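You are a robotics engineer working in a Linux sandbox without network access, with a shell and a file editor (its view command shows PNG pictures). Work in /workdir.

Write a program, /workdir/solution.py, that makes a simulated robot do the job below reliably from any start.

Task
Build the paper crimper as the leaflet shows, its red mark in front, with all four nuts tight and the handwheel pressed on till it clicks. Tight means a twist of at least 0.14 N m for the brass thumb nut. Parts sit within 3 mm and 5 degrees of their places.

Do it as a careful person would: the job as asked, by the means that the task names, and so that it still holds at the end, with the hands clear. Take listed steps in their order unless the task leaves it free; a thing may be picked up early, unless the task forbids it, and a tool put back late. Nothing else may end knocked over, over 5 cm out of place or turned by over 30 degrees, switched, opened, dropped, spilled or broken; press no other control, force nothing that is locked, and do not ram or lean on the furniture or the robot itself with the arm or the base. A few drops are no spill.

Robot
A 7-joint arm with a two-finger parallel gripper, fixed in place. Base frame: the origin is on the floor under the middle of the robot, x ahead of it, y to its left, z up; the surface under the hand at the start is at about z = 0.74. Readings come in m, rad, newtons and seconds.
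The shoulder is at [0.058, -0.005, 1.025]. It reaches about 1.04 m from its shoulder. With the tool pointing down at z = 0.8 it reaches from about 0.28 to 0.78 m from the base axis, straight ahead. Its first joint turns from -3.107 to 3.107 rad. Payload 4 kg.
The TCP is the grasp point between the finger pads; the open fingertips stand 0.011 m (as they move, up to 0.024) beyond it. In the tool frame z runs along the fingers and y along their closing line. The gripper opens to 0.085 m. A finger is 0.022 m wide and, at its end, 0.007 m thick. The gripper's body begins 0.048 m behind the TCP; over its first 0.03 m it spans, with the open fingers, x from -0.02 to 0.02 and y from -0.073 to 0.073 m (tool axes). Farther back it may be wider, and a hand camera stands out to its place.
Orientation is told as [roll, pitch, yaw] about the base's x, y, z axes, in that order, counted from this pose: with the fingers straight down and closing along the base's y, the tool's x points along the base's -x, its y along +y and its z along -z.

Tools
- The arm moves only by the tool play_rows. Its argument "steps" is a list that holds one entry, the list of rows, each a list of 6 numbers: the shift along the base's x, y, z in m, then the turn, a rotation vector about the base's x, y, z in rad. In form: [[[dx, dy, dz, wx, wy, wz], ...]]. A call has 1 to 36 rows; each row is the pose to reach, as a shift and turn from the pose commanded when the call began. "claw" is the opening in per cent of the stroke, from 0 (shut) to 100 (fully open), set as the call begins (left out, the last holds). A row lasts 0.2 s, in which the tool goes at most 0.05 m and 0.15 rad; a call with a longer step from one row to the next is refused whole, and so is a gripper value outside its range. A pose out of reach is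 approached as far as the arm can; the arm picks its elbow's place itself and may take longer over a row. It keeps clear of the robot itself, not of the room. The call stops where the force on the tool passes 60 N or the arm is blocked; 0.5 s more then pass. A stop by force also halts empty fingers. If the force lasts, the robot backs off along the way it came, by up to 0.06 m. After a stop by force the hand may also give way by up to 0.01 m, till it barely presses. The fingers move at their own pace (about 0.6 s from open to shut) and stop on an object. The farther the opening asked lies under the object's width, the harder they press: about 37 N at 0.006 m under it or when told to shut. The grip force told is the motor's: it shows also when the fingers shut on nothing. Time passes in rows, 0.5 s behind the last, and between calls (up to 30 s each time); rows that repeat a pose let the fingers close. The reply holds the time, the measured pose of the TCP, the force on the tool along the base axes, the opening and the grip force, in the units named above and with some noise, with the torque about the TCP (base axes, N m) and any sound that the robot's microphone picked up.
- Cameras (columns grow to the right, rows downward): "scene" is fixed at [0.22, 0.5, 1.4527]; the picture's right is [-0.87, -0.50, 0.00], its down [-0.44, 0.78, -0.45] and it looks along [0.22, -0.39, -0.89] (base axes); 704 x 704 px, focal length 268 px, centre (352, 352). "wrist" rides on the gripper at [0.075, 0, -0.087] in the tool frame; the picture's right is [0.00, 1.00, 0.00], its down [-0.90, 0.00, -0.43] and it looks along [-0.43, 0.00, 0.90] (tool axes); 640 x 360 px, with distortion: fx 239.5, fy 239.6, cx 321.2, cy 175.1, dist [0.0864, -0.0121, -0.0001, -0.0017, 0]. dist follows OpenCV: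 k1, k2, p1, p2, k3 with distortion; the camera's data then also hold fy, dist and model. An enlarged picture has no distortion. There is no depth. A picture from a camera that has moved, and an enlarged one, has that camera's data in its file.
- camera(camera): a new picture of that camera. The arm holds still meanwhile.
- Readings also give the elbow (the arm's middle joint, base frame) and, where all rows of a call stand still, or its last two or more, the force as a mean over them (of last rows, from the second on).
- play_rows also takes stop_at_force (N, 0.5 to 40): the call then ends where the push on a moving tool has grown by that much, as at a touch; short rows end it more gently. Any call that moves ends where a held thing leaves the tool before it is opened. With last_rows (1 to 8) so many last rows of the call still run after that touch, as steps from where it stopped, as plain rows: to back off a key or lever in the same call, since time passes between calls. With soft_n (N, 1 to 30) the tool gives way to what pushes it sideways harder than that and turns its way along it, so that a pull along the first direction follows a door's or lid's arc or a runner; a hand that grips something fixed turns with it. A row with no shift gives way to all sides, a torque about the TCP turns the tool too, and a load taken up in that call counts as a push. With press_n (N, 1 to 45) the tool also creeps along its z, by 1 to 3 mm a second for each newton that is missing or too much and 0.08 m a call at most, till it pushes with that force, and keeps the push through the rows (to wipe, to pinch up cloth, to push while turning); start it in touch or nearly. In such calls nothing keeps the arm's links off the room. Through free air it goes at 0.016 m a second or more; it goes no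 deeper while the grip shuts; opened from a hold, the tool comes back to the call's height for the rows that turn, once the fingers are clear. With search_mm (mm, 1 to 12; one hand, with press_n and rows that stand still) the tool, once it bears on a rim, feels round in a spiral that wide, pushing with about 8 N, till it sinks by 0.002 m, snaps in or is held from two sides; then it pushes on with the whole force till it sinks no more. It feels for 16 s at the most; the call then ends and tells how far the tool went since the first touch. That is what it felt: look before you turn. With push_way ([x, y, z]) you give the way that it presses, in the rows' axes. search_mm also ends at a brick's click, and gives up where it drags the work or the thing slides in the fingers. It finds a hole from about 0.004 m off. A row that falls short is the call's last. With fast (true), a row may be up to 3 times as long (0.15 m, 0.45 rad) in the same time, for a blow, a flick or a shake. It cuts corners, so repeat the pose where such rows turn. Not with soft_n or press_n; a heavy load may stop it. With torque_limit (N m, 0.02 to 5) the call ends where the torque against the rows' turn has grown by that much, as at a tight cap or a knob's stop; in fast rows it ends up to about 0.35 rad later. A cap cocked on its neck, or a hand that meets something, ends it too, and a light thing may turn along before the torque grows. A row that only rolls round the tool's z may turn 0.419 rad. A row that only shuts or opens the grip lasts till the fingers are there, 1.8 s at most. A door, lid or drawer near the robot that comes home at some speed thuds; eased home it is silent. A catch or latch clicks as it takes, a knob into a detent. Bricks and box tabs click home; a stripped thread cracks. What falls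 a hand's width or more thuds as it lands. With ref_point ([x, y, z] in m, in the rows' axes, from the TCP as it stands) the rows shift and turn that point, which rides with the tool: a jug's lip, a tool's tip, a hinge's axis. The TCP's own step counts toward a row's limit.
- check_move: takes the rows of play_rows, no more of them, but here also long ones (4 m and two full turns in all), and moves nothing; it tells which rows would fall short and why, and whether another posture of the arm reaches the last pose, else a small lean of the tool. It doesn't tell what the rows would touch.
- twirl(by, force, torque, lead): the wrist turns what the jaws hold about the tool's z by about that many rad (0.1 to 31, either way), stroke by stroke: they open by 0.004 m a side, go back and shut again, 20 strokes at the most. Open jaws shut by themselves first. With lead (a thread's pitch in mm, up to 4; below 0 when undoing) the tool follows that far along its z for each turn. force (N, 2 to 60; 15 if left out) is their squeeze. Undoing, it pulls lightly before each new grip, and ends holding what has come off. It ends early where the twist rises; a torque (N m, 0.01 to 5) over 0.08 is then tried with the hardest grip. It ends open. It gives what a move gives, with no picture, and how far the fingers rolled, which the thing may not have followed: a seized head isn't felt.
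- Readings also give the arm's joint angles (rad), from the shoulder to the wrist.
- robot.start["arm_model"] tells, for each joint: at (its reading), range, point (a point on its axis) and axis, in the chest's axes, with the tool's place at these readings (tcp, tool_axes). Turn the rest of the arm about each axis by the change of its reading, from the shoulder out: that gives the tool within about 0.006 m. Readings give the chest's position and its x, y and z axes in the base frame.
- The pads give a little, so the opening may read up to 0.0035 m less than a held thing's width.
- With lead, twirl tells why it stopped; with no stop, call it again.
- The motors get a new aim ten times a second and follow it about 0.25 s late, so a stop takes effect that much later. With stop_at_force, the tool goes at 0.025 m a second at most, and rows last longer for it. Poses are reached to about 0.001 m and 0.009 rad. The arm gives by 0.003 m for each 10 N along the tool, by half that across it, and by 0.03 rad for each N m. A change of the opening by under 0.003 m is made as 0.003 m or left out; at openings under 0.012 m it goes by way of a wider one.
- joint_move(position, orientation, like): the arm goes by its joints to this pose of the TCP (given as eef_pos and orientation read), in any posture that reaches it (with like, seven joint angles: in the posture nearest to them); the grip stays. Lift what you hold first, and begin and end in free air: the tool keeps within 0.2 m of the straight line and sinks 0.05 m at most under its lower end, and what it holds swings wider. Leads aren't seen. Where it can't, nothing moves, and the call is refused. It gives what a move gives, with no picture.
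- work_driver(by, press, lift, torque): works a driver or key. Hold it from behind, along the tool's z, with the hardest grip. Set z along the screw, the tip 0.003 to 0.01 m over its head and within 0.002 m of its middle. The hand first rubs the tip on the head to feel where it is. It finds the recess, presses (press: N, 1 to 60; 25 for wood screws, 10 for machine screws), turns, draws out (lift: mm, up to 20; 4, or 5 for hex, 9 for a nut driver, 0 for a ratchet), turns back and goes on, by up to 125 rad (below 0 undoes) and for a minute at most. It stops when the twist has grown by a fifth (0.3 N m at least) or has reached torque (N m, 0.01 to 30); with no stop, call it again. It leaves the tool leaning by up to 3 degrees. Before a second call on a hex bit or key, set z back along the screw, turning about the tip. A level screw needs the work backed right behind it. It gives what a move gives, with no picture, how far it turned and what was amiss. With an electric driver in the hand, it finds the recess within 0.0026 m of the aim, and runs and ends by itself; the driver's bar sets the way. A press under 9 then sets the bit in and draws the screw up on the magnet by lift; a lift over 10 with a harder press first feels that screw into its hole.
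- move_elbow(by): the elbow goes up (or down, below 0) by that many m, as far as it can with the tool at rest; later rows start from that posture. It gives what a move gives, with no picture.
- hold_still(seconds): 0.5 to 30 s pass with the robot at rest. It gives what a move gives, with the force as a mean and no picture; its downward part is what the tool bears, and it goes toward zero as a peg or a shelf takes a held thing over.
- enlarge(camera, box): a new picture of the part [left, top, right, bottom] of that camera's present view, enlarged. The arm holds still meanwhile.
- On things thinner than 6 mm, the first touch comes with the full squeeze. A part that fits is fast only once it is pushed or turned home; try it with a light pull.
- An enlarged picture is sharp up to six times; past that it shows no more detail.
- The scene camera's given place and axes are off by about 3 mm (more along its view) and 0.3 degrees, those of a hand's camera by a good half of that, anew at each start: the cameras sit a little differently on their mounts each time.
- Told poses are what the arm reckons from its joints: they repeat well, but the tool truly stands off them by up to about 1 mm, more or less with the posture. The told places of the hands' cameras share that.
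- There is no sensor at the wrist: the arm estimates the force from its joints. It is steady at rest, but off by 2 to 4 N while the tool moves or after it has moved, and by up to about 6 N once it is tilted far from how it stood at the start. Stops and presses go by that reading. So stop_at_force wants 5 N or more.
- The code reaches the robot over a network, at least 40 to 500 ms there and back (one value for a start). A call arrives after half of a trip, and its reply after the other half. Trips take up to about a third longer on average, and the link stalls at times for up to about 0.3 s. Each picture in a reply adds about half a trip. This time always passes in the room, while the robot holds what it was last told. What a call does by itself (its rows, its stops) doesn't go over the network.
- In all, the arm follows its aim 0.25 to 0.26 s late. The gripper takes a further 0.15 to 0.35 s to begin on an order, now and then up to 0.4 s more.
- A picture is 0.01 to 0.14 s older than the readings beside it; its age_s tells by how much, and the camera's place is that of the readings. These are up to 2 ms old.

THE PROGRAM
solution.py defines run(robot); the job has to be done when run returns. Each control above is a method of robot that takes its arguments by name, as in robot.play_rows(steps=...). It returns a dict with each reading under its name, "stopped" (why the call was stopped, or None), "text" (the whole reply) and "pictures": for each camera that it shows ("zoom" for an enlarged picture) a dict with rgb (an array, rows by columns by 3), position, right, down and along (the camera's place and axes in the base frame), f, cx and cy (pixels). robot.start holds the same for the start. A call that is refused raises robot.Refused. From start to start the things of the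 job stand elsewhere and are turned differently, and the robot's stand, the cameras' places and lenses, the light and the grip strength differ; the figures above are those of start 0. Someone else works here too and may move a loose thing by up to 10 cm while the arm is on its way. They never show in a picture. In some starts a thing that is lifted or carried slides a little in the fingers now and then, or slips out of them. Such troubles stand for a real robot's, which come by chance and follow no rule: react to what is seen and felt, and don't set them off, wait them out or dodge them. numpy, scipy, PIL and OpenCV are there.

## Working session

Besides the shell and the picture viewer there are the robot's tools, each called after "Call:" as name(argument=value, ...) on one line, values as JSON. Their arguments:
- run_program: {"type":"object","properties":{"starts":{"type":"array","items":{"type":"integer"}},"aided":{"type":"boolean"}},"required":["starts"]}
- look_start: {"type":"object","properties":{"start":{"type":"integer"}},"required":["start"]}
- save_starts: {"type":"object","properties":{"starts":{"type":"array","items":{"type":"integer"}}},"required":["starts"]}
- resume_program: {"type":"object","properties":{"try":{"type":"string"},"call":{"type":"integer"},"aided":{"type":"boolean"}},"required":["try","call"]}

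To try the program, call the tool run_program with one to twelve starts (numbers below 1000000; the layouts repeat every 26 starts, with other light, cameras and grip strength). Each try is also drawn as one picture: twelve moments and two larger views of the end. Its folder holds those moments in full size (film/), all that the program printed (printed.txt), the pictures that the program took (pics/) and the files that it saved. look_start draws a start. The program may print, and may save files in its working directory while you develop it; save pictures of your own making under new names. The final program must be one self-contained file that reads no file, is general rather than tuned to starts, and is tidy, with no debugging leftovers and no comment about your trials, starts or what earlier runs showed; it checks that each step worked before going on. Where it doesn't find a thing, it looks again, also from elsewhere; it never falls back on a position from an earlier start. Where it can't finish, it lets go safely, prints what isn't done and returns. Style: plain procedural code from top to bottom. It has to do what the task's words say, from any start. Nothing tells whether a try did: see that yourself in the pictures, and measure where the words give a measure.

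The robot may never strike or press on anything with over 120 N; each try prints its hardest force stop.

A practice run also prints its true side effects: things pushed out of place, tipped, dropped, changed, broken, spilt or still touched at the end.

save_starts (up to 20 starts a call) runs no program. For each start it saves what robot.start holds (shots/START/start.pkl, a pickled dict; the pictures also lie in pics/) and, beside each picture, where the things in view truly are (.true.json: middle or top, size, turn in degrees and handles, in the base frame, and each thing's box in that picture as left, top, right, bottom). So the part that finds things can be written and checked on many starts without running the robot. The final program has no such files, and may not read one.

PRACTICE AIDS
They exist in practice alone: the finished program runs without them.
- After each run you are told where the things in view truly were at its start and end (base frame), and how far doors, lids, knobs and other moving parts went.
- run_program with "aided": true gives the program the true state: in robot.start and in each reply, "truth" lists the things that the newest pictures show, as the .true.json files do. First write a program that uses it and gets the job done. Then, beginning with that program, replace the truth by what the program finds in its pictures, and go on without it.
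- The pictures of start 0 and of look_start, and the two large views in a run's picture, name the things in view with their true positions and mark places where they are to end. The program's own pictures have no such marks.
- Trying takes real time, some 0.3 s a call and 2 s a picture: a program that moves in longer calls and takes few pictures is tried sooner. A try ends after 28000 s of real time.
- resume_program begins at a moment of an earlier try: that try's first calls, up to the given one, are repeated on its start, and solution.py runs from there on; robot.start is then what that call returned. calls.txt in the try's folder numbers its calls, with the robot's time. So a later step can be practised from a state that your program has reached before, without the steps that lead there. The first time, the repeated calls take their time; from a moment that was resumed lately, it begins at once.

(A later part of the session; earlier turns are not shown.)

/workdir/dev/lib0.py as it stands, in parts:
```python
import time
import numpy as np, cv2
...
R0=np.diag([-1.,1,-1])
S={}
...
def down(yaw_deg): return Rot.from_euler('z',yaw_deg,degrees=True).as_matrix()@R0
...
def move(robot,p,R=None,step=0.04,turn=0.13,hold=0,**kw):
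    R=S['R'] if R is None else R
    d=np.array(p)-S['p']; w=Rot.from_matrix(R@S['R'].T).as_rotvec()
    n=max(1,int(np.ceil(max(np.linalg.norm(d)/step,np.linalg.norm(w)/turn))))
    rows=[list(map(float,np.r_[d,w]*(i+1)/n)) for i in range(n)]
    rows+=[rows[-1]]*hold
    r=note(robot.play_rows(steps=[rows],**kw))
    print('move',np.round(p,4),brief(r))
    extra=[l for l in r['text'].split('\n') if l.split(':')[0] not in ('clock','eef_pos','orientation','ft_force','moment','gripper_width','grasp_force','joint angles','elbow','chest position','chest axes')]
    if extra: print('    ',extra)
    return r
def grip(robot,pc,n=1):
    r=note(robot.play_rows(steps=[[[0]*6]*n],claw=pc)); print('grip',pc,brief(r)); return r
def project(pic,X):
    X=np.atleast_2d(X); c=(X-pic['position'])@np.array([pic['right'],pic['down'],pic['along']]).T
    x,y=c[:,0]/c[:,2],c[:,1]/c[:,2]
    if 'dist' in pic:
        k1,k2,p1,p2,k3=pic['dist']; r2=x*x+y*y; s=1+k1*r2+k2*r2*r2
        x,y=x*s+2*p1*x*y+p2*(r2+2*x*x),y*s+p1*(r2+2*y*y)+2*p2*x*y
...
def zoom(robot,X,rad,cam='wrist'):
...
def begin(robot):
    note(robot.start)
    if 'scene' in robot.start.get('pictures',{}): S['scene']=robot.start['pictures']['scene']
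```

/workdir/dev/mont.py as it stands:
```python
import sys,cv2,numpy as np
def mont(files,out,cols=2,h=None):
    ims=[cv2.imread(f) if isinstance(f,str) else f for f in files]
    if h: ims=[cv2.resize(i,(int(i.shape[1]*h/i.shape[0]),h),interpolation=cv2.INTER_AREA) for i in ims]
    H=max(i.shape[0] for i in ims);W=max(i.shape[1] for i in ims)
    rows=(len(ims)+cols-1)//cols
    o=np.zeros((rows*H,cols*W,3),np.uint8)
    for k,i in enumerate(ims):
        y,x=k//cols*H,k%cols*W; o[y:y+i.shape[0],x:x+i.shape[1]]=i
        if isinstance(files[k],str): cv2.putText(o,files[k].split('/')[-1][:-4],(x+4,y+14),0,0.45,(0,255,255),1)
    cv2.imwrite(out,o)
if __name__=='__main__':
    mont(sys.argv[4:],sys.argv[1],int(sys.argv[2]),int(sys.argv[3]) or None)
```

View /tmp/a.png

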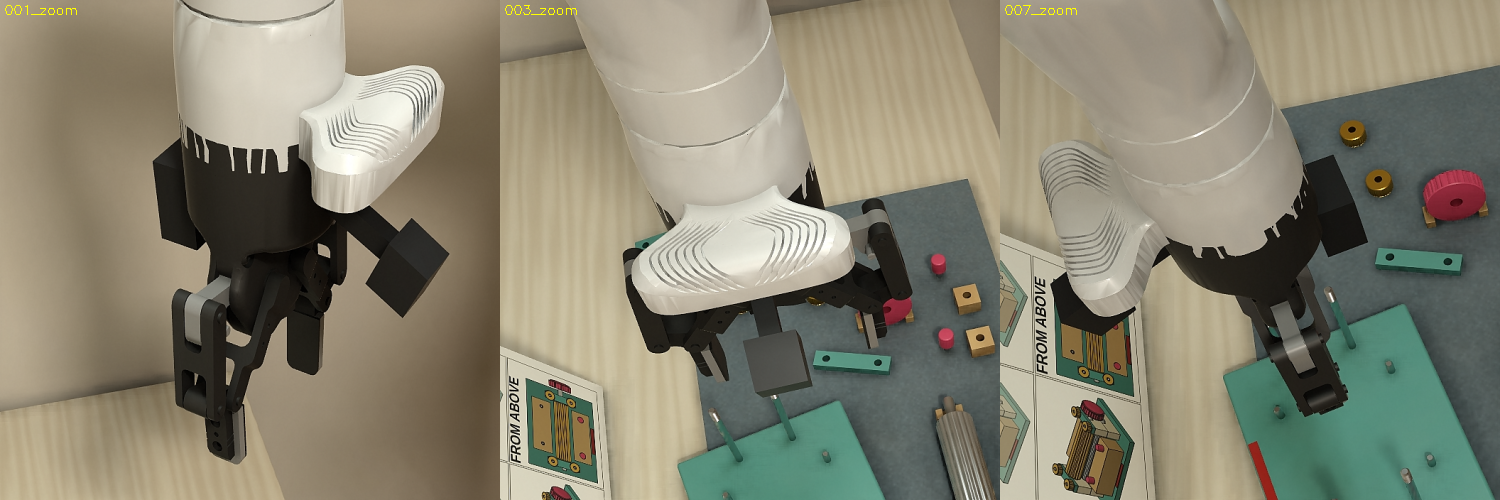

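View /tmp/b.png

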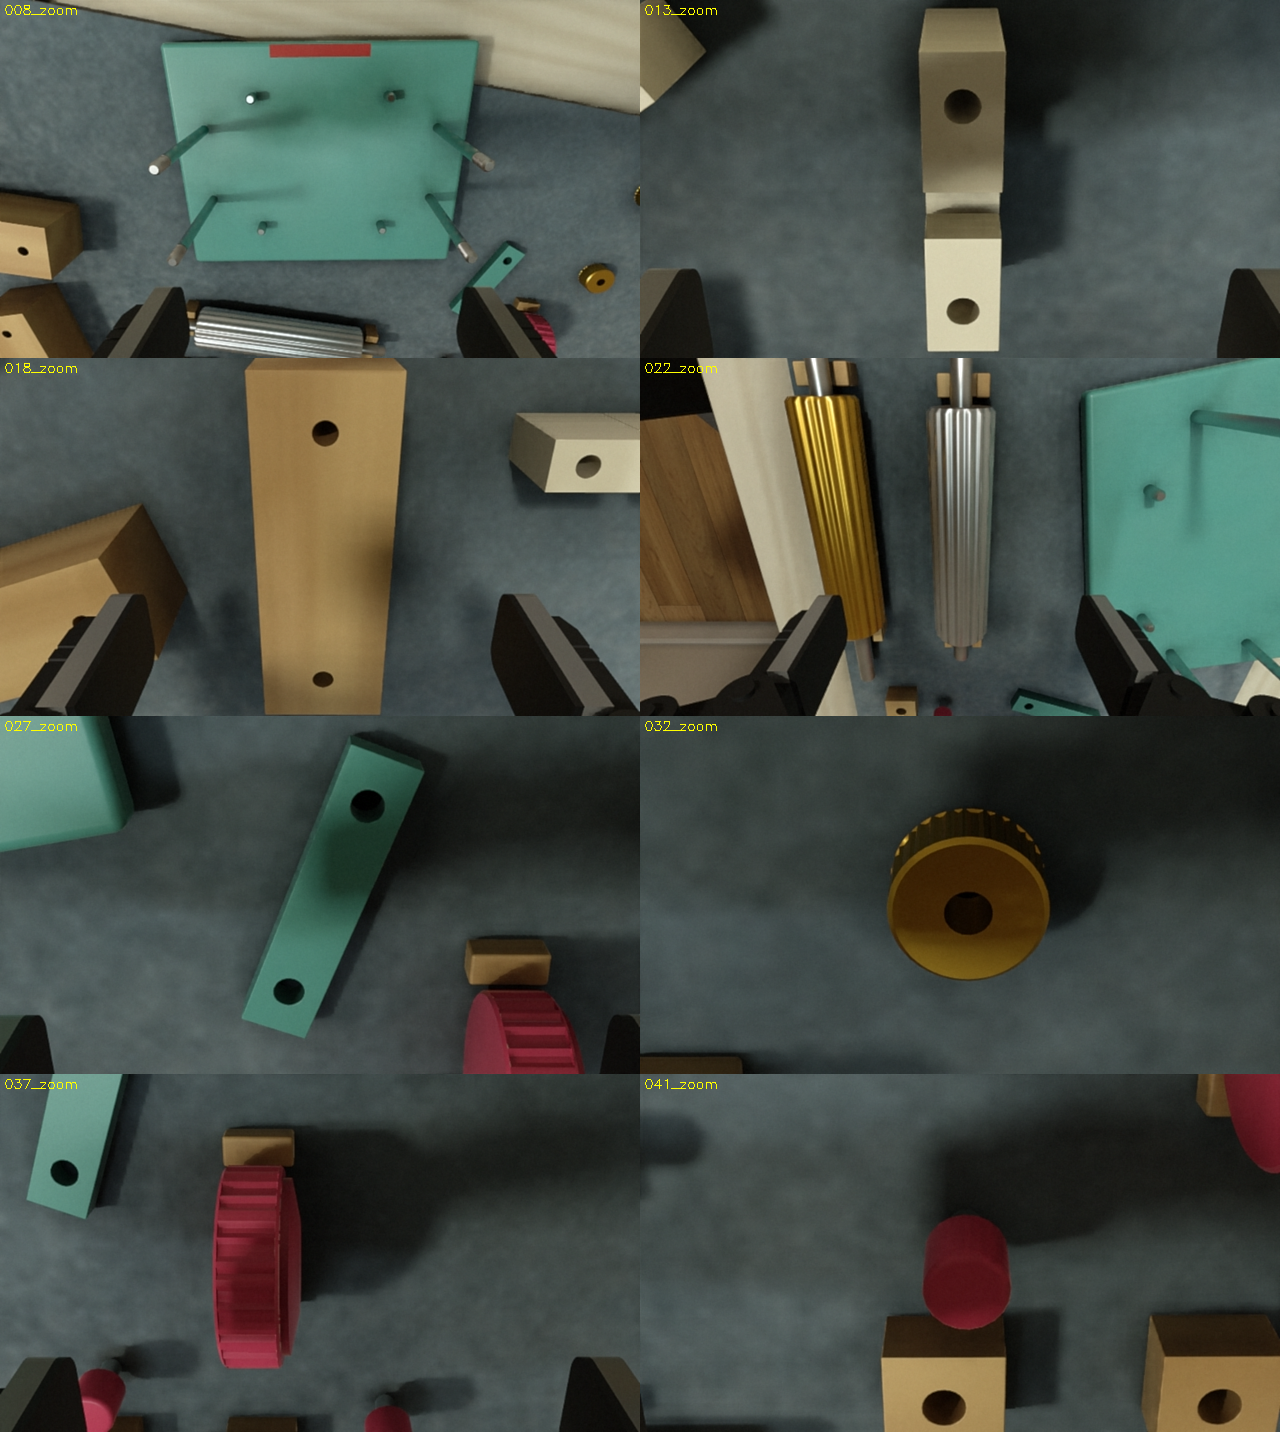

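```bash
cd /workdir; sed -i 's/^import time$/import time, builtins\n_log=open("log.txt","w")\ndef print(*a):\n    builtins.print(*a,file=_log,flush=True)/' dev/lib0.py
cat > dev/e2.py <<'E'
import pickle
DATA=[]
def view(robot,tag,X,yaw,tilt,dist,rad,side=0):
    X=np.array(X)
    R=down(yaw)@Rot.from_euler('yx',[-tilt,side],degrees=True).as_matrix()
    C=X-R@np.array([-0.4312,0,0.9023])*dist
    p=C-R@[0.075,0,-0.087]
    if np.linalg.norm(p-S['p'])>1e-3:
        if min(p[2],S['p'][2])<0.92:
            move(robot,S['p']*[1,1,0]+[0,0,0.93]); move(robot,p*[1,1,0]+[0,0,0.93],R)
        move(robot,p,R)
    r=zoom(robot,X,rad)
    DATA.append(dict(tag=tag,pic=r['pictures']['zoom'],p=S['p'],R=S['R'],w=S['r']['gripper_width'],q=S['r']['joint angles']))
def run(robot):
    begin(robot)
    B=np.array([0.51,0.336,0.79])
    move(robot,[0.48,0.3,1.0],down(-45))
    for yaw,tilt in ((-35,0),(-35,-25),(-80,0),(-125,0),(-125,-25),(-170,0),(-215,0),(-215,15),(-260,0)):
        view(robot,'base',B,yaw,tilt,0.27,0.12)
    ex=np.array([np.cos(np.radians(145)),np.sin(np.radians(145)),0]); ey=np.array([-ex[1],ex[0],0])
    B0=B*[1,1,0]+[0,0,0.748]
    view(robot,'stud',B0+0.075*ex+0.024*ey+[0,0,0.09],-45,30,0.17,0.022)
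    view(robot,'pin',B0+0.042*ex+0.045*ey+[0,0,0.02],-45,15,0.22,0.03)
    K=[0.226,0.533,0.764]
    for yaw,tilt in ((-45,25),(-100,10),(-132,0)): view(robot,'block',K,yaw,tilt,0.19,0.045)
    K=[0.289,0.438,0.768]
    for yaw,tilt in ((-135,10),(-80,0)): view(robot,'table',K,yaw,tilt,0.21,0.06)
    K=[0.38,0.21,0.765]
    for yaw,tilt in ((-135,-20),(-200,10),(-90,10)): view(robot,'roller',K,yaw,tilt,0.23,0.09)
    K=[0.572,0.122,0.775]
    for yaw,tilt in ((-45,15),(-135,0),(-225,25)): view(robot,'wheel',K,yaw,tilt,0.20,0.04)
    view(robot,'peg',[0.545,0.052,0.761],-235,30,0.19,0.028)
    view(robot,'nut',[0.634,0.131,0.753],-225,25,0.19,0.028)
    view(robot,'cap',[0.561,0.179,0.752],-135,0,0.19,0.04)
    move(robot,S['p']*[1,1,0]+[0,0,0.95]); move(robot,[0.1,0.68,0.95],down(-110)); move(robot,[0.1,0.68,0.92])
    for pc in (100,65,30,0):
        grip(robot,pc,3)
        r=robot.enlarge(camera='wrist',box=[160,160,480,340])
        DATA.append(dict(tag='finger',pic=r['pictures']['zoom'],p=S['p'],R=S['R'],w=S['r']['gripper_width'],q=S['r']['joint angles']))
        if pc in (100,30):
            r=zoom(robot,S['p']+[0,0,0.03],0.09,'scene')
    pickle.dump(DATA,open('data.pkl','wb'))
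E
cat dev/lib0.py dev/e2.py > solution.py
```

```text
(no output)
```

Call:
run_program(starts=[0])

```text
start 0: the program crashed; ended at 32 s after 31 calls; force stops 0; side effects: none; picture: runs/004_start0/film.png
truly, at the start (base frame, m): crimper base middle [0.51, 0.336, 0.798], turned 145.0 degrees; bearing block middle [0.146, 0.441, 0.764], turned -162.0 degrees; bearing block middle [0.283, 0.604, 0.764], turned -102.0 degrees; bearing block middle [0.339, 0.53, 0.764], turned -45.0 degrees; bearing block middle [0.226, 0.533, 0.764], turned 138.0 degrees; silver fluted roller middle [0.399, 0.236, 0.765], turned 45.0 degrees; gold fluted roller middle [0.358, 0.186, 0.765], turned 45.0 degrees; feed table middle [0.289, 0.438, 0.768], turned -45.0 degrees; paper guide peg middle [0.494, 0.121, 0.761], turned 48.0 degrees; bearing cap middle [0.561, 0.179, 0.752], turned -65.0 degrees; feed table middle [0.231, 0.333, 0.768], turned 63.0 degrees; paper guide peg middle [0.545, 0.052, 0.761], turned -92.0 degrees; bearing cap middle [0.8, 0.149, 0.751], turned 134.0 degrees; brass thumb nut middle [0.692, 0.176, 0.753], turned -45.0 degrees; brass thumb nut middle [0.728, 0.141, 0.753], turned -45.0 degrees; brass thumb nut middle [0.634, 0.131, 0.753], turned -5.0 degrees
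truly, at the end (base frame, m): crimper base middle [0.51, 0.336, 0.798], turned 145.0 degrees; bearing block middle [0.146, 0.441, 0.764], turned -162.0 degrees; bearing block middle [0.283, 0.604, 0.764], turned -102.0 degrees; bearing block middle [0.339, 0.53, 0.764], turned -45.0 degrees; bearing block middle [0.226, 0.533, 0.764], turned 138.0 degrees; silver fluted roller middle [0.399, 0.236, 0.765], turned 45.0 degrees; gold fluted roller middle [0.358, 0.186, 0.765], turned 45.0 degrees; feed table middle [0.289, 0.438, 0.768], turned -45.0 degrees; paper guide peg middle [0.494, 0.121, 0.761], turned 48.0 degrees; bearing cap middle [0.561, 0.179, 0.752], turned -65.0 degrees; paper guide peg middle [0.545, 0.052, 0.761], turned -92.0 degrees; bearing cap middle [0.8, 0.149, 0.751], turned 134.0 degrees; brass thumb nut middle [0.692, 0.176, 0.753], turned -45.0 degrees; brass thumb nut middle [0.728, 0.141, 0.753], turned -45.0 degrees; brass thumb nut middle [0.634, 0.131, 0.753], turned -5.0 degrees; brass thumb nut middle [0.685, 0.098, 0.753], turned -45.0 degrees
Traceback (most recent call last):
  File "solution.py", line 75, in run
    for yaw,tilt in ((-45,25),(-100,10),(-132,0)): view(robot,'block',K,yaw,tilt,0.19,0.045)
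                                                   ~~~~^^^^^^^^^^^^^^^^^^^^^^^^^^^^^^^^^^^^^
  File "solution.py", line 62, in view
    r=zoom(robot,X,rad)
  File "solution.py", line 46, in zoom
    r=robot.enlarge(camera=cam,box=box); z=r['pictures']['zoom']; print('zoom',box,z['rgb'].shape,z['f'],z['cx'],z['cy'],list(r.keys()))
Refused: 1057 is not a number from 0 to 640
```

```bash
cd /workdir; d=$(ls -d runs/* | tail -1); echo $d; ls $d; grep -v "stop=None" $(find $d -name log.txt) | grep -v "joints allow" | grep -v ^zoom | cut -c1-300; grep grip $(find $d -name log.txt) | cut -c1-200
```

```text
runs/004_start0
calls.txt
film
film.png
log.txt
pics
printed.txt
solution.py
```

```bash
cd /workdir; d=runs/004_start0; tail -12 $d/log.txt | cut -c1-330; ls $d/pics | grep png | tr '\n' ' '
```

```text
     ["joints allow a turn about the tool's z of: [0.0, -6.109]"]
move [0.4158 0.3572 0.93  ] t=28.1 p=[0.4407, 0.3568, 0.93] o=[-0.162, -0.403, -0.023] F=[-1.6, 1.0, -2.0] M=[-0.09, -0.24, 0.07] w=0.0851 g=0.1 q=[1.471, 1.688, 2.457, 1.607, -1.524, 2.047, -3.061] stop=None pics=[]
     ['out of reach, approached as far as the arm can: row 1 (row 1: joint 6, 7 at its end (1 is at the shoulder); short by 0.003 m and 0.122 rad)', "joints allow a turn about the tool's z of: [0.0, -6.109]"]
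move [0.4158 0.3572 0.8706] t=28.9 p=[0.4406, 0.357, 0.93] o=[-0.162, -0.401, -0.023] F=[-1.7, 1.0, -1.9] M=[-0.09, -0.27, 0.05] w=0.0851 g=0.0 q=[1.471, 1.688, 2.457, 1.607, -1.524, 2.047, -3.061] stop=None pics=[]
     ['out of reach, approached as far as the arm can: row 1 (row 1: joint 6, 7 at its end (1 is at the shoulder); short by 0.011 m and 0.122 rad)', "joints allow a turn about the tool's z of: [0.0, -6.109]"]
zoom [256, 53, 368, 116] (358, 640, 3) 1383.1 371.4 692.9 ['stopped', 'text', '5.77 times; it has an f, cx and cy of its own', 'pictures']
move [0.4406 0.357  0.93  ] t=29.9 p=[0.4406, 0.357, 0.93] o=[-0.162, -0.401, -0.023] F=[-1.7, 1.1, -2.0] M=[-0.1, -0.27, 0.05] w=0.0851 g=0.1 q=[1.471, 1.686, 2.457, 1.607, -1.524, 2.047, -3.061] stop=None pics=[]
     ['mean force: [-1.65, 1.01, -1.93]', "joints allow a turn about the tool's z of: [0.0, -6.109]"]
move [0.1963 0.5627 0.93  ] t=30.6 p=[0.4388, 0.3576, 0.9301] o=[-0.162, -0.403, -0.023] F=[-1.8, 1.3, -1.8] M=[-0.04, -0.3, -0.02] w=0.0851 g=0.1 q=[1.477, 1.688, 2.457, 1.611, -1.52, 2.047, -3.061] stop=None pics=[]
     ['out of reach, approached as far as the arm can: row 1 (row 1: joint 6, 7 at its end (1 is at the shoulder); short by 0.038 m and 0.087 rad)', "joints allow a turn about the tool's z of: [0.0, -6.109]"]
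move [0.1963 0.5627 0.8376] t=31.4 p=[0.4389, 0.3575, 0.9302] o=[-0.162, -0.403, -0.023] F=[-1.8, 1.3, -1.8] M=[-0.04, -0.29, -0.03] w=0.0851 g=0.1 q=[1.475, 1.688, 2.457, 1.611, -1.52, 2.047, -3.061] stop=None pics=[]
     ['out of reach, approached as far as the arm can: row 1 (row 1: joint 6, 7 at its end (1 is at the shoulder); short by 0.037 m and 0.087 rad)', "joints allow a turn about the tool's z of: [0.0, -6.109]"]
000_scene.png 000_wrist.png 003_zoom.png 006_zoom.png 008_zoom.png 010_zoom.png 013_zoom.png 015_zoom.png 018_zoom.png 020_zoom.png 022_zoom.png 027_zoom.png 031_zoom.png 
```

```bash
cd /workdir; python3 - <<'E'
s=open('dev/lib0.py').read()
old=s[s.index("    d=np.array(p)-S['p']; w="):s.index("    rows+=[rows[-1]]*hold")]
new='''    d=np.array(p)-S['p']
    def split(p,R):
        q=Rot.from_matrix(R@R0).as_quat(); yaw=2*np.arctan2(q[2],q[3]); az=np.arctan2(p[1],p[0])
        yaw=(yaw-az+2*np.pi)%(2*np.pi)-2*np.pi+az
        return yaw,(Rot.from_euler('z',-yaw)*Rot.from_quat(q)).as_rotvec()
    y0,t0=split(S['p'],S['R']); y1,t1=split(p,R)
    n=max(1,int(np.ceil(max(np.linalg.norm(d)/step,np.hypot(y1-y0,np.linalg.norm(t1-t0))/turn))))
    if n>34:
        mid=(Rot.from_euler('z',(y0+y1)/2)*Rot.from_rotvec((t0+t1)/2)).as_matrix()@R0
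        move(robot,S['p']+d/2,mid); return move(robot,p,R,step,turn,hold,**kw)
    rows=[]
    for i in range(n):
        s=(i+1)/n
        Ri=(Rot.from_euler('z',y0+(y1-y0)*s)*Rot.from_rotvec(t0+(t1-t0)*s)).as_matrix()@R0
        rows.append(list(map(float,np.r_[d*s,Rot.from_matrix(Ri@S['R'].T).as_rotvec()])))
'''
open('dev/lib0.py','w').write(s.replace(old,new))
E
cat dev/lib0.py dev/e2.py > solution.py
```

```text
(no output)
```

Call:
run_program(starts=[0])

```text
start 0: the program ran to its end; ended at 108 s after 96 calls; force stops 0; side effects: none; picture: runs/005_start0/film.png
truly, at the start (base frame, m): crimper base middle [0.51, 0.336, 0.798], turned 145.0 degrees; bearing block middle [0.146, 0.441, 0.764], turned -162.0 degrees; bearing block middle [0.283, 0.604, 0.764], turned -102.0 degrees; bearing block middle [0.339, 0.53, 0.764], turned -45.0 degrees; bearing block middle [0.226, 0.533, 0.764], turned 138.0 degrees; silver fluted roller middle [0.399, 0.236, 0.765], turned 45.0 degrees; gold fluted roller middle [0.358, 0.186, 0.765], turned 45.0 degrees; feed table middle [0.289, 0.438, 0.768], turned -45.0 degrees; paper guide peg middle [0.494, 0.121, 0.761], turned 48.0 degrees; bearing cap middle [0.561, 0.179, 0.752], turned -65.0 degrees; feed table middle [0.231, 0.333, 0.768], turned 63.0 degrees; paper guide peg middle [0.545, 0.052, 0.761], turned -92.0 degrees; bearing cap middle [0.8, 0.149, 0.751], turned 134.0 degrees; brass thumb nut middle [0.692, 0.176, 0.753], turned -45.0 degrees; brass thumb nut middle [0.728, 0.141, 0.753], turned -45.0 degrees; brass thumb nut middle [0.634, 0.131, 0.753], turned -5.0 degrees
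truly, at the end (base frame, m): crimper base middle [0.51, 0.336, 0.798], turned 145.0 degrees; bearing block middle [0.146, 0.441, 0.764], turned -162.0 degrees; bearing block middle [0.283, 0.604, 0.764], turned -102.0 degrees; bearing block middle [0.339, 0.53, 0.764], turned -45.0 degrees; bearing block middle [0.226, 0.533, 0.764], turned 138.0 degrees; silver fluted roller middle [0.399, 0.236, 0.765], turned 45.0 degrees; gold fluted roller middle [0.358, 0.186, 0.765], turned 45.0 degrees; feed table middle [0.289, 0.438, 0.768], turned -45.0 degrees; paper guide peg middle [0.494, 0.121, 0.761], turned 48.0 degrees; bearing cap middle [0.561, 0.179, 0.752], turned -65.0 degrees; feed table middle [0.231, 0.333, 0.768], turned 63.0 degrees; bearing cap middle [0.8, 0.149, 0.751], turned 134.0 degrees; brass thumb nut middle [0.692, 0.176, 0.753], turned -45.0 degrees; brass thumb nut middle [0.728, 0.141, 0.753], turned -45.0 degrees; brass thumb nut middle [0.634, 0.131, 0.753], turned -5.0 degrees; brass thumb nut middle [0.685, 0.098, 0.753], turned -45.0 degrees
```

```bash
cd /workdir; d=$(ls -d runs/* | tail -1); echo $d; ls $d; grep -v "stop=None" $(find $d -name log.txt) | grep -v "\[\"joints allow" | grep -v ^zoom | cut -c1-300; grep grip $(find $d -name log.txt) | cut -c1-200; ls $d/pics | grep png | tr '\n' ' '
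```

```text
runs/005_start0
calls.txt
data.pkl
film
film.png
log.txt
pics
printed.txt
solution.py
grip 100 t=102.3 p=[0.1003, 0.6801, 0.9206] o=[0.0, -0.002, -1.927] F=[-0.3, -0.7, -0.2] M=[0.16, -0.1, -0.01] w=0.0851 g=0.0 q=[1.424, 1.089, -0.401, 0.496, 0.353, 1.592, -0.396] stop=None pics=[]
grip 65 t=104.3 p=[0.1003, 0.6801, 0.9206] o=[0.0, -0.002, -1.927] F=[-0.3, -0.6, -0.2] M=[0.12, -0.08, -0.02] w=0.055 g=0.0 q=[1.424, 1.089, -0.401, 0.496, 0.353, 1.592, -0.396] stop=None pics=[]
grip 30 t=106.2 p=[0.1003, 0.6801, 0.9206] o=[0.0, -0.002, -1.927] F=[-0.3, -0.6, -0.3] M=[0.13, -0.1, -0.01] w=0.0253 g=0.0 q=[1.424, 1.089, -0.401, 0.496, 0.353, 1.592, -0.396] stop=None pics=[]
grip 0 t=108.1 p=[0.1003, 0.6801, 0.9206] o=[0.0, -0.002, -1.927] F=[-0.3, -0.6, -0.3] M=[0.14, -0.09, -0.01] w=0.0 g=28.2 q=[1.424, 1.089, -0.401, 0.496, 0.353, 1.592, -0.396] stop=None pics=[]
000_scene.png 000_wrist.png 003_zoom.png 005_zoom.png 008_zoom.png 010_zoom.png 013_zoom.png 015_zoom.png 017_zoom.png 020_zoom.png 022_zoom.png 027_zoom.png 031_zoom.png 036_zoom.png 041_zoom.png 046_zoom.png 050_zoom.png 055_zoom.png 060_zoom.png 064_zoom.png 069_zoom.png 074_zoom.png 079_zoom.png 084_zoom.png 088_zoom.png 093_zoom.png 098_zoom.png 104_zoom.png 105_zoom.png 107_zoom.png 110_zoom.png 111_zoom.png 113_zoom.png 
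```

```bash
cd /workdir; d=runs/005_start0/pics; python3 dev/mont.py /tmp/a.png 2 0 $d/027_zoom.png $d/031_zoom.png $d/036_zoom.png $d/060_zoom.png $d/074_zoom.png $d/084_zoom.png $d/088_zoom.png $d/093_zoom.png;  python3 dev/mont.py /tmp/b.png 2 360 $d/104_zoom.png $d/110_zoom.png $d/105_zoom.png $d/111_zoom.png
```

```text
(no output)
```

View /tmp/a.png

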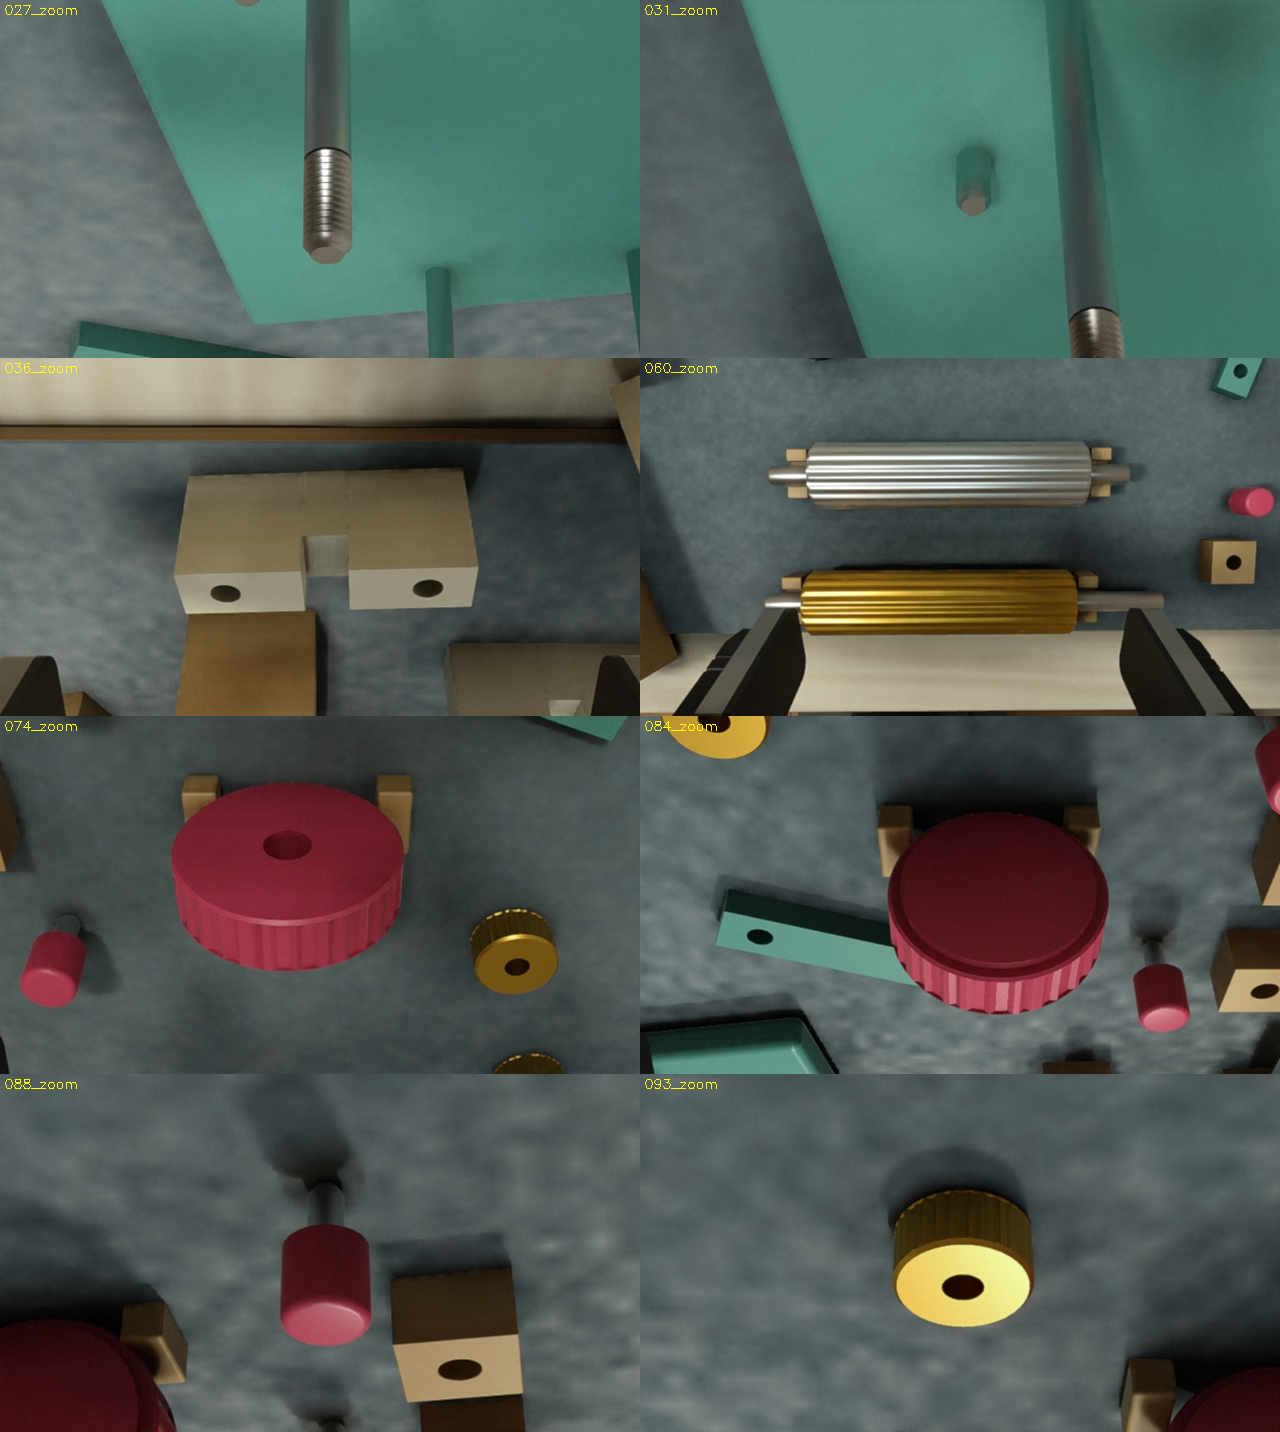

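View /tmp/b.png

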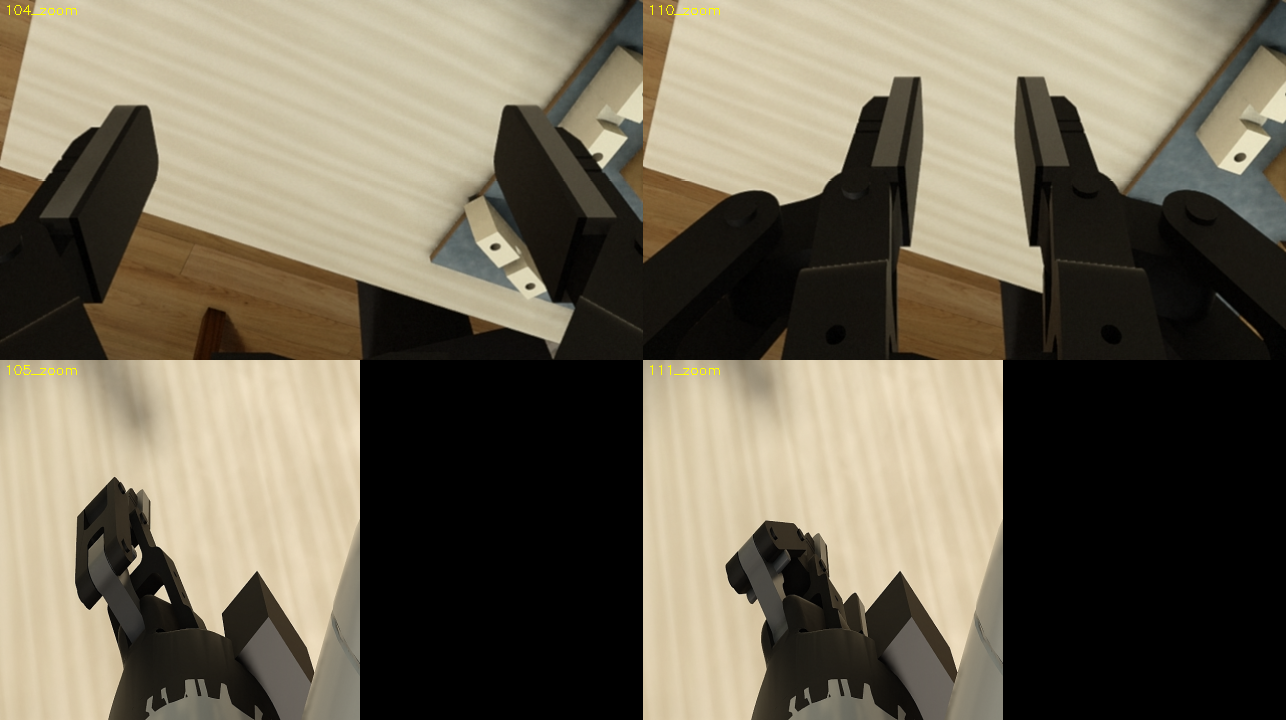

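```bash
cd /workdir; cat > dev/geo.py <<'E'
import cv2
import numpy as np
from scipy.spatial.transform import Rotation

# Lengths are in mm and angles in degrees unless said otherwise; poses are 4 x 4 matrices.

X, Y, Z = np.eye(3)


# ---------------------------------------------------------------- poses

def unit(v):
    return v / np.maximum(np.linalg.norm(v, axis=-1, keepdims=True), 1e-12)


def shift(*p):
    pose = np.eye(4)
    pose[:3, 3] = np.ravel(p)
    return pose


def turn(axis, angle):
    pose = np.eye(4)
    pose[:3, :3] = Rotation.from_rotvec(np.asarray(axis, float) * angle, degrees=True).as_matrix()
    return pose


def apply(pose, points):
    return np.asarray(points, float) @ pose[:3, :3].T + pose[:3, 3]


def inverse(pose):
    back = np.eye(4)
    back[:3, :3] = pose[:3, :3].T
    back[:3, 3] = -pose[:3, 3] @ pose[:3, :3]
    return back


def nudged(pose, step):
    """The pose shifted by step[:3] and turned about its own origin by step[3:] (rad)."""
    new = pose.copy()
    new[:3, :3] = Rotation.from_rotvec(step[3:]).as_matrix() @ pose[:3, :3]
    new[:3, 3] += step[:3]
    return new


def step_between(start, end):
    spin = Rotation.from_matrix(end[:3, :3] @ start[:3, :3].T).as_rotvec()
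    return np.r_[end[:3, 3] - start[:3, 3], spin]


def angle_between(a, b):
    return np.degrees(np.arccos(np.clip(unit(a) @ unit(b), -1, 1)))


def heading(v):
    return np.degrees(np.arctan2(v[1], v[0]))


def wrap(angle, period=360):
    return (angle + period / 2) % period - period / 2


# ---------------------------------------------------------------- shapes
# An edge is a table of samples: point, tangent, the normals of the two faces, rounding radius.
# A solid is a convex body: a table of planes (normal, offset).

def edge_rows(points, tangents, first, second, radius):
    columns = [np.broadcast_to(np.asarray(c, float), points.shape) for c in (points, tangents, first, second)]
    return np.c_[np.hstack(columns), np.full(len(points), radius)]


def line(a, b, first=(0, 0, 0), second=(0, 0, 0), radius=0.0, spacing=2.5):
    a, b = np.asarray(a, float), np.asarray(b, float)
    count = max(2, int(round(np.linalg.norm(b - a) / spacing)))
    along = (np.arange(count)[:, None] + 1) / (count + 1)
    return edge_rows(a + along * (b - a), unit(b - a), first, second, radius)


def spokes(axis, count):
    u = unit(np.cross(axis, X if abs(axis[0]) < 0.9 else Y))
    angles = np.arange(count)[:, None] * 2 * np.pi / count
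    return np.cos(angles) * u + np.sin(angles) * np.cross(axis, u)


def ring(centre, normal, size, count=20, rim=False, radius=0.0):
    """A circle on a face: the mouth of a hole or, as a rim, the end of a cylinder."""
    out = spokes(normal, count)
    return edge_rows(np.asarray(centre) + (size - radius) * out - radius * normal, np.cross(normal, out),
                     normal, out if rim else normal, radius)


def box_edges(low, high, radius=0.0, spacing=2.5):
    ends = {-1: np.asarray(low, float) + radius, 1: np.asarray(high, float) - radius}
    edges = []
    for i in range(3):
        j, k = (i + 1) % 3, (i + 2) % 3
        for s in (-1, 1):
            for t in (-1, 1):
                a, b = ends[-1].copy(), ends[1].copy()
                a[j] = b[j] = ends[s][j]
                a[k] = b[k] = ends[t][k]
                edges.append(line(a, b, s * np.eye(3)[j], t * np.eye(3)[k], radius, spacing))
    return np.vstack(edges)


def box(low, high):
    return np.c_[np.vstack([np.eye(3), -np.eye(3)]), np.r_[high, -np.asarray(low, float)]]


def rod(a, b, radius):
    a, b = np.asarray(a, float), np.asarray(b, float)
    axis = unit(b - a)
    out = spokes(axis, 12)
    return np.vstack([np.c_[out, out @ a + 0.97 * radius], np.r_[axis, axis @ b], np.r_[-axis, -axis @ a]])


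def placed(solids, pose):
    moved = []
    for planes in solids:
        normals = planes[:, :3] @ pose[:3, :3].T
        moved.append(np.c_[normals, planes[:, 3] + normals @ pose[:3, 3]])
    return moved


def hidden(points, eye, solids, grow):
    """Which points a solid, grown by that much, hides from the eye."""
    blocked = np.zeros(len(points), bool)
    for planes in solids:
        outside = points @ planes[:, :3].T - planes[:, 3] - grow
        rate = (eye - points) @ planes[:, :3].T
        rate = np.where(np.abs(rate) < 1e-9, 1e-9, rate)
        cut = -outside / rate
        enter = np.where(rate < 0, cut, 0).max(axis=1)
        leave = np.where(rate > 0, cut, 1).min(axis=1)
        blocked |= np.maximum(enter, 0) < np.minimum(leave, 1)
    return blocked


def outline(shape, eye):
    """Points and tangents of the edges that an eye, given in the shape's frame, sees."""
    point, tangent, first, second, radius = np.hsplit(shape["edges"], [3, 6, 9, 12])
    sight = unit(eye - point)
    facing = np.maximum((first * sight).sum(1), (second * sight).sum(1)) > 0.08
    sharp = radius[:, 0] == 0
    points, tangents = [point[sharp & facing]], [tangent[sharp & facing]]
    for sign in (-1, 1):
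        side = sign * unit(np.cross(tangent, sight))
        grazed = ~sharp & ((side * first).sum(1) >= 0) & ((side * second).sum(1) >= 0)
        points.append((point + radius * side)[grazed])
        tangents.append(tangent[grazed])
    points, tangents = np.vstack(points), np.vstack(tangents)
    seen = ~hidden(points, eye, shape["solids"], -0.7)
    seen &= np.abs((unit(eye - points) * tangents).sum(1)) < 0.97
    return points[seen], tangents[seen]
E
cat > dev/vis0.py <<'E'
def make_view(pic, eye_fix=np.eye(4)):
    camera = np.eye(4)
    camera[:3, :3] = Rotation.from_matrix(np.array([pic["right"], pic["down"], pic["along"]]).T).as_matrix()
    camera[:3, 3] = 1000 * np.asarray(pic["position"])
    image = cv2.GaussianBlur(pic["rgb"].astype(np.float32), (0, 0), 0.8)
    return dict(told=camera, camera=camera @ eye_fix, image=image, f=pic["f"], centre=np.array([pic["cx"], pic["cy"]]) - 0.5, screens=[])


def project(view, points):
    local = apply(inverse(view["camera"]), points)
    depth = np.maximum(local[..., 2:], 1.0)
    return view["f"] * local[..., :2] / depth + view["centre"], depth[..., 0]


def inside(view, pixels, margin=3):
    height, width = view["image"].shape[:2]
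    return ((pixels >= margin) & (pixels < (width - margin, height - margin))).all(axis=-1)


def match_edges(view, shape, pose, reach, screens=()):
    """Pairs the visible edge samples with the picture's edges within about `reach` mm."""
    eye = view["camera"][:3, 3]
    points, tangents = outline(shape, apply(inverse(pose), eye))
    points, tangents = apply(pose, points), tangents @ pose[:3, :3].T
    pixels, depth = project(view, points)
    keep = inside(view, pixels) & ~hidden(points, eye, view["screens"] + list(screens), 0.7)
    if keep.sum() < 4:
        return np.zeros((0, 3)), np.zeros((0, 3)), np.zeros(0), np.zeros(0)
    points, tangents, pixels, depth = points[keep], tangents[keep], pixels[keep], depth[keep]
    along = unit(project(view, points + 0.1 * tangents)[0] - pixels)
    across = along[:, ::-1] * (-1, 1)
    scale = view["f"] / depth
    spread = max(1.5, reach * np.median(scale))
    offsets = np.arange(-np.ceil(2 * spread) - 2, np.ceil(2 * spread) + 3)
    profile = 0
    for slide in (-2, 0, 2):
        grid = ((pixels + slide * along)[:, None] + offsets[:, None] * across[:, None]).astype(np.float32)
        profile = profile + cv2.remap(view["image"], grid, None, cv2.INTER_LINEAR, borderMode=cv2.BORDER_REPLICATE) / 3
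    slope = np.linalg.norm(profile[:, 2:] - profile[:, :-2], axis=2)
    level = np.linalg.norm(profile[:, 2:-2], axis=2) + 40
    left, middle, right = slope[:, :-2], slope[:, 1:-1], slope[:, 2:]
    strength = (middle / level) ** 2
    strength = np.where((middle > left) & (middle >= right), strength / (strength + 0.05 ** 2), 0)
    where = offsets[2:-2] + 0.5 * (left - right) / np.minimum(left - 2 * middle + right, -1e-6)
    best = np.argmax(strength * np.exp(-0.5 * np.clip(where / spread, -9, 9) ** 2), axis=1)
    rows = np.arange(len(best))
    gap, strength = where[rows, best], strength[rows, best]
    gap = np.where(strength > 0, gap, 0)
    normals = np.c_[across, -(across * (pixels - view["centre"])).sum(1) / view["f"]] @ view["camera"][:3, :3].T
    return points, normals, gap / scale, strength / (1 + (gap / (0.6 * spread)) ** 2) ** 2
E
cat > dev/measure.py <<'E'
import pickle,sys
exec(open('dev/geo.py').read()); exec(open('dev/vis0.py').read())
D=pickle.load(open('runs/005_start0/data.pkl','rb'))
def draw(view,shape,pose,im=None):
    if im is None: im=np.clip(view['image'][:,:,::-1]*1.2,0,255).astype(np.uint8).copy()
    pts,n,gap,w=match_edges(view,shape,pose,0.3)
    for u,ww in zip(project(view,pts)[0],w):
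        cv2.circle(im,(int(u[0]*16),int(u[1]*16)),14,(0,255,0) if ww>0.3 else (0,0,255),-1,cv2.LINE_AA,4)
    return im
def bundle(views,build,dims,free,pose,eye,fit_eye=False,reaches=(3,2,1.5,1,1,.7,.5,.4,.3,.3,.3,.3),arm=0.3,prior=None):
    # unknowns: pose(6) eye(6) dims(n) per-view translation(3)
    dims=dict(dims); nv=len(views); off=np.zeros((nv,6)); nd=len(free)
    for reach in reaches:
        N=12+nd+6*nv; H=np.zeros((N,N)); b=np.zeros(N)
        shape=build(dims); st=[]
        for i,v in enumerate(views):
            v['camera']=nudged(v['told']@eye,off[i])
            pts,n,gap,w=match_edges(v,shape,pose,reach)
            J=np.zeros((len(pts),N)); J[:,:3]=n; J[:,3:6]=np.cross(pts-pose[:3,3],n)
            A=v['told'][:3,:3]; Cn=v['camera'][:3,3]
            if fit_eye: J[:,6:9]=-n@A; J[:,9:12]=-np.cross(pts-Cn,n)@A
            o=12+nd+6*i; J[:,o:o+3]=-n; J[:,o+3:o+6]=-np.cross(pts-Cn,n)
            for k,name in enumerate(free):
                d2=dict(dims); d2[name]+=0.002
                q=apply(pose,outline(build(d2),apply(inverse(pose),Cn))[0])
                from scipy.spatial import cKDTree
                dist,idx=cKDTree(q).query(pts); dv=(q[idx]-pts)/0.002; dv[dist>0.01]=0
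                J[:,12+k]=(dv*n).sum(1)
            W=w/(0.5*reach)**2/3
            H+=J.T@(J*W[:,None]); b+=J.T@(W*gap)
            pw=np.r_[[1/arm**2]*3,[1/0.0008**2]*3]; H[o:o+6,o:o+6]+=np.diag(pw); b[o:o+6]-=pw*off[i]
            st.append((round(float(w.mean()),2),round(float(np.sqrt((w*gap**2).sum()/w.sum())),2)))
        H[:6,:6]+=np.diag([.05]*3+[30]*3); H[6:12,6:12]+=np.diag([.1]*3+[1e4]*3); H[12:12+nd,12:12+nd]+=np.eye(nd)*(0.5 if reach<1.2 else 100)
        if prior is not None: H[:6,:6]+=np.diag(prior)
        x=np.linalg.solve(H,b)
        pose=nudged(pose,x[:6]); eye=nudged(eye,x[6:12]); off+=x[12+nd:].reshape(nv,6)
        for k,name in enumerate(free): dims[name]+=x[12+k]
    sd=np.sqrt(np.diag(np.linalg.inv(H)))
    print('pose',pose[:3,3].round(2),Rotation.from_matrix(pose[:3,:3]).as_euler('xyz',degrees=True).round(2),'sd',sd[:3].round(2))
    if fit_eye: print('eye',step_between(np.eye(4),eye).round(4),sd[6:12].round(4)); print(off[:,:3].round(2))
    print({k:(round(float(dims[k]),2),round(float(sd[12+i]),2)) for i,k in enumerate(free)}); print(st)
    return pose,eye,dims,shape
def views_of(*tags): return [make_view(d['pic']) for d in D if d['tag'] in tags]
def base(d):
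    e=[box_edges((-d['L'],-d['W'],-d['H']),(d['L'],d['W'],0),d['r'],6)]; s=[box((-d['L'],-d['W'],-d['H']),(d['L'],d['W'],0))]
    m=box_edges((-d['mx'],-d['m0'],-1),(d['mx'],-d['m1'],d['mz']),0,3); e.append(m[np.abs(m[:,2]-d['mz'])<1e-6])
    for a in (-1,1):
        for b in (-1,1):
            c=np.array([a*d['sx'],b*d['sy'],0]); e+=[line(c+2*Z,c+(d['sh']-3)*Z,radius=d['sr'],spacing=4),ring(c+d['sh']*Z,Z,d['tr'],10)]; s.append(rod(c,c+(d['sh']-1)*Z,d['sr']))
            c=np.array([a*d['px'],b*d['py'],0]); e+=[line(c,c+(d['ph']-1.5)*Z,radius=d['pr']),ring(c+d['ph']*Z,Z,d['pt'],10)]; s.append(rod(c,c+(d['ph']-1)*Z,d['pr']))
    return dict(edges=np.vstack(e),solids=s)
if __name__=='__main__':
    from mont import mont
    d=dict(L=95,W=75,H=12,r=1.5,mx=30,m0=73.5,m1=66.5,mz=0.1,sx=75,sy=24,sh=88,sr=3,tr=2,px=42,py=45,ph=12,pr=3,pt=2)
    V=views_of('base','stud','pin')
    P=shift(510,336,760)@turn(Z,145)
    P,eye,d,sh=bundle(V,base,d,[k for k in d if k not in ('L',)],P,np.eye(4),True)
    P,eye,d,sh=bundle(V,base,d,[k for k in d if k not in ('L',)],P,eye,True,reaches=(1,1,.7,.5,.4,.3,.3,.3,.3))
    pickle.dump(eye,open('/tmp/eye.pkl','wb'))
    mont([draw(V[i],sh,P) for i in (0,4,9,10)],'/tmp/a.png',2)
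E
python3 dev/measure.py
```

```text
pose [509.98 336.19 762.84] [-6.0000e-02  4.0000e-02  1.4542e+02] sd [0.12 0.12 0.52]
eye [-8.3980e-01 -5.9160e-01 -2.0024e+00 -9.0000e-04  4.0000e-04  1.2000e-03] [0.2054 0.2322 0.4159 0.0005 0.0007 0.0013]
[[ 0.03  0.05  0.2 ]
 [-0.18  0.22 -0.02]
 [ 0.03 -0.13  0.1 ]
 [-0.06 -0.14 -0.03]
 [-0.1  -0.13 -0.16]
 [ 0.13 -0.07  0.25]
 [-0.23 -0.04 -0.25]
 [ 0.3   0.34 -0.01]
 [ 0.07 -0.18 -0.01]
 [ 0.01  0.01 -0.03]
 [ 0.01  0.07 -0.04]]
{'W': (75.13, 0.04), 'H': (14.81, 0.48), 'r': (5.0, 0.35), 'mx': (29.94, 0.05), 'm0': (73.63, 0.04), 'm1': (66.65, 0.04), 'mz': (-0.18, 0.27), 'sx': (75.24, 0.04), 'sy': (24.05, 0.01), 'sh': (85.35, 0.27), 'sr': (2.93, 0.01), 'tr': (1.87, 0.02), 'px': (42.11, 0.03), 'py': (44.09, 0.03), 'ph': (11.19, 0.26), 'pr': (3.2, 0.02), 'pt': (1.79, 0.02)}
[(0.64, 0.21), (0.76, 0.13), (0.74, 0.16), (0.77, 0.13), (0.78, 0.14), (0.85, 0.11), (0.78, 0.15), (0.86, 0.13), (0.75, 0.16), (0.53, 0.06), (0.51, 0.08)]
pose [509.98 336.19 763.47] [-6.0000e-02  4.0000e-02  1.4542e+02] sd [0.12 0.12 0.77]
eye [-8.4810e-01 -5.8990e-01 -2.0157e+00 -8.0000e-04  4.0000e-04  1.2000e-03] [0.2075 0.2323 0.4165 0.0005 0.0007 0.0014]
[[ 0.03  0.06  0.19]
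 [-0.17  0.22 -0.02]
 [ 0.02 -0.13  0.11]
 [-0.07 -0.13 -0.03]
 [-0.1  -0.13 -0.16]
 [ 0.13 -0.07  0.25]
 [-0.23 -0.05 -0.24]
 [ 0.31  0.34 -0.01]
 [ 0.07 -0.18 -0.01]
 [ 0.02  0.01 -0.03]
 [-0.    0.06 -0.04]]
{'W': (75.13, 0.04), 'H': (15.73, 0.74), 'r': (5.27, 0.36), 'mx': (29.94, 0.05), 'm0': (73.63, 0.05), 'm1': (66.66, 0.04), 'mz': (-0.82, 0.66), 'sx': (75.25, 0.04), 'sy': (24.06, 0.02), 'sh': (84.71, 0.64), 'sr': (2.93, 0.01), 'tr': (1.87, 0.02), 'px': (42.11, 0.03), 'py': (44.09, 0.03), 'ph': (10.55, 0.66), 'pr': (3.21, 0.02), 'pt': (1.79, 0.02)}
[(0.64, 0.21), (0.76, 0.13), (0.74, 0.16), (0.77, 0.13), (0.78, 0.14), (0.85, 0.11), (0.78, 0.15), (0.86, 0.13), (0.75, 0.16), (0.57, 0.07), (0.5, 0.08)]
```

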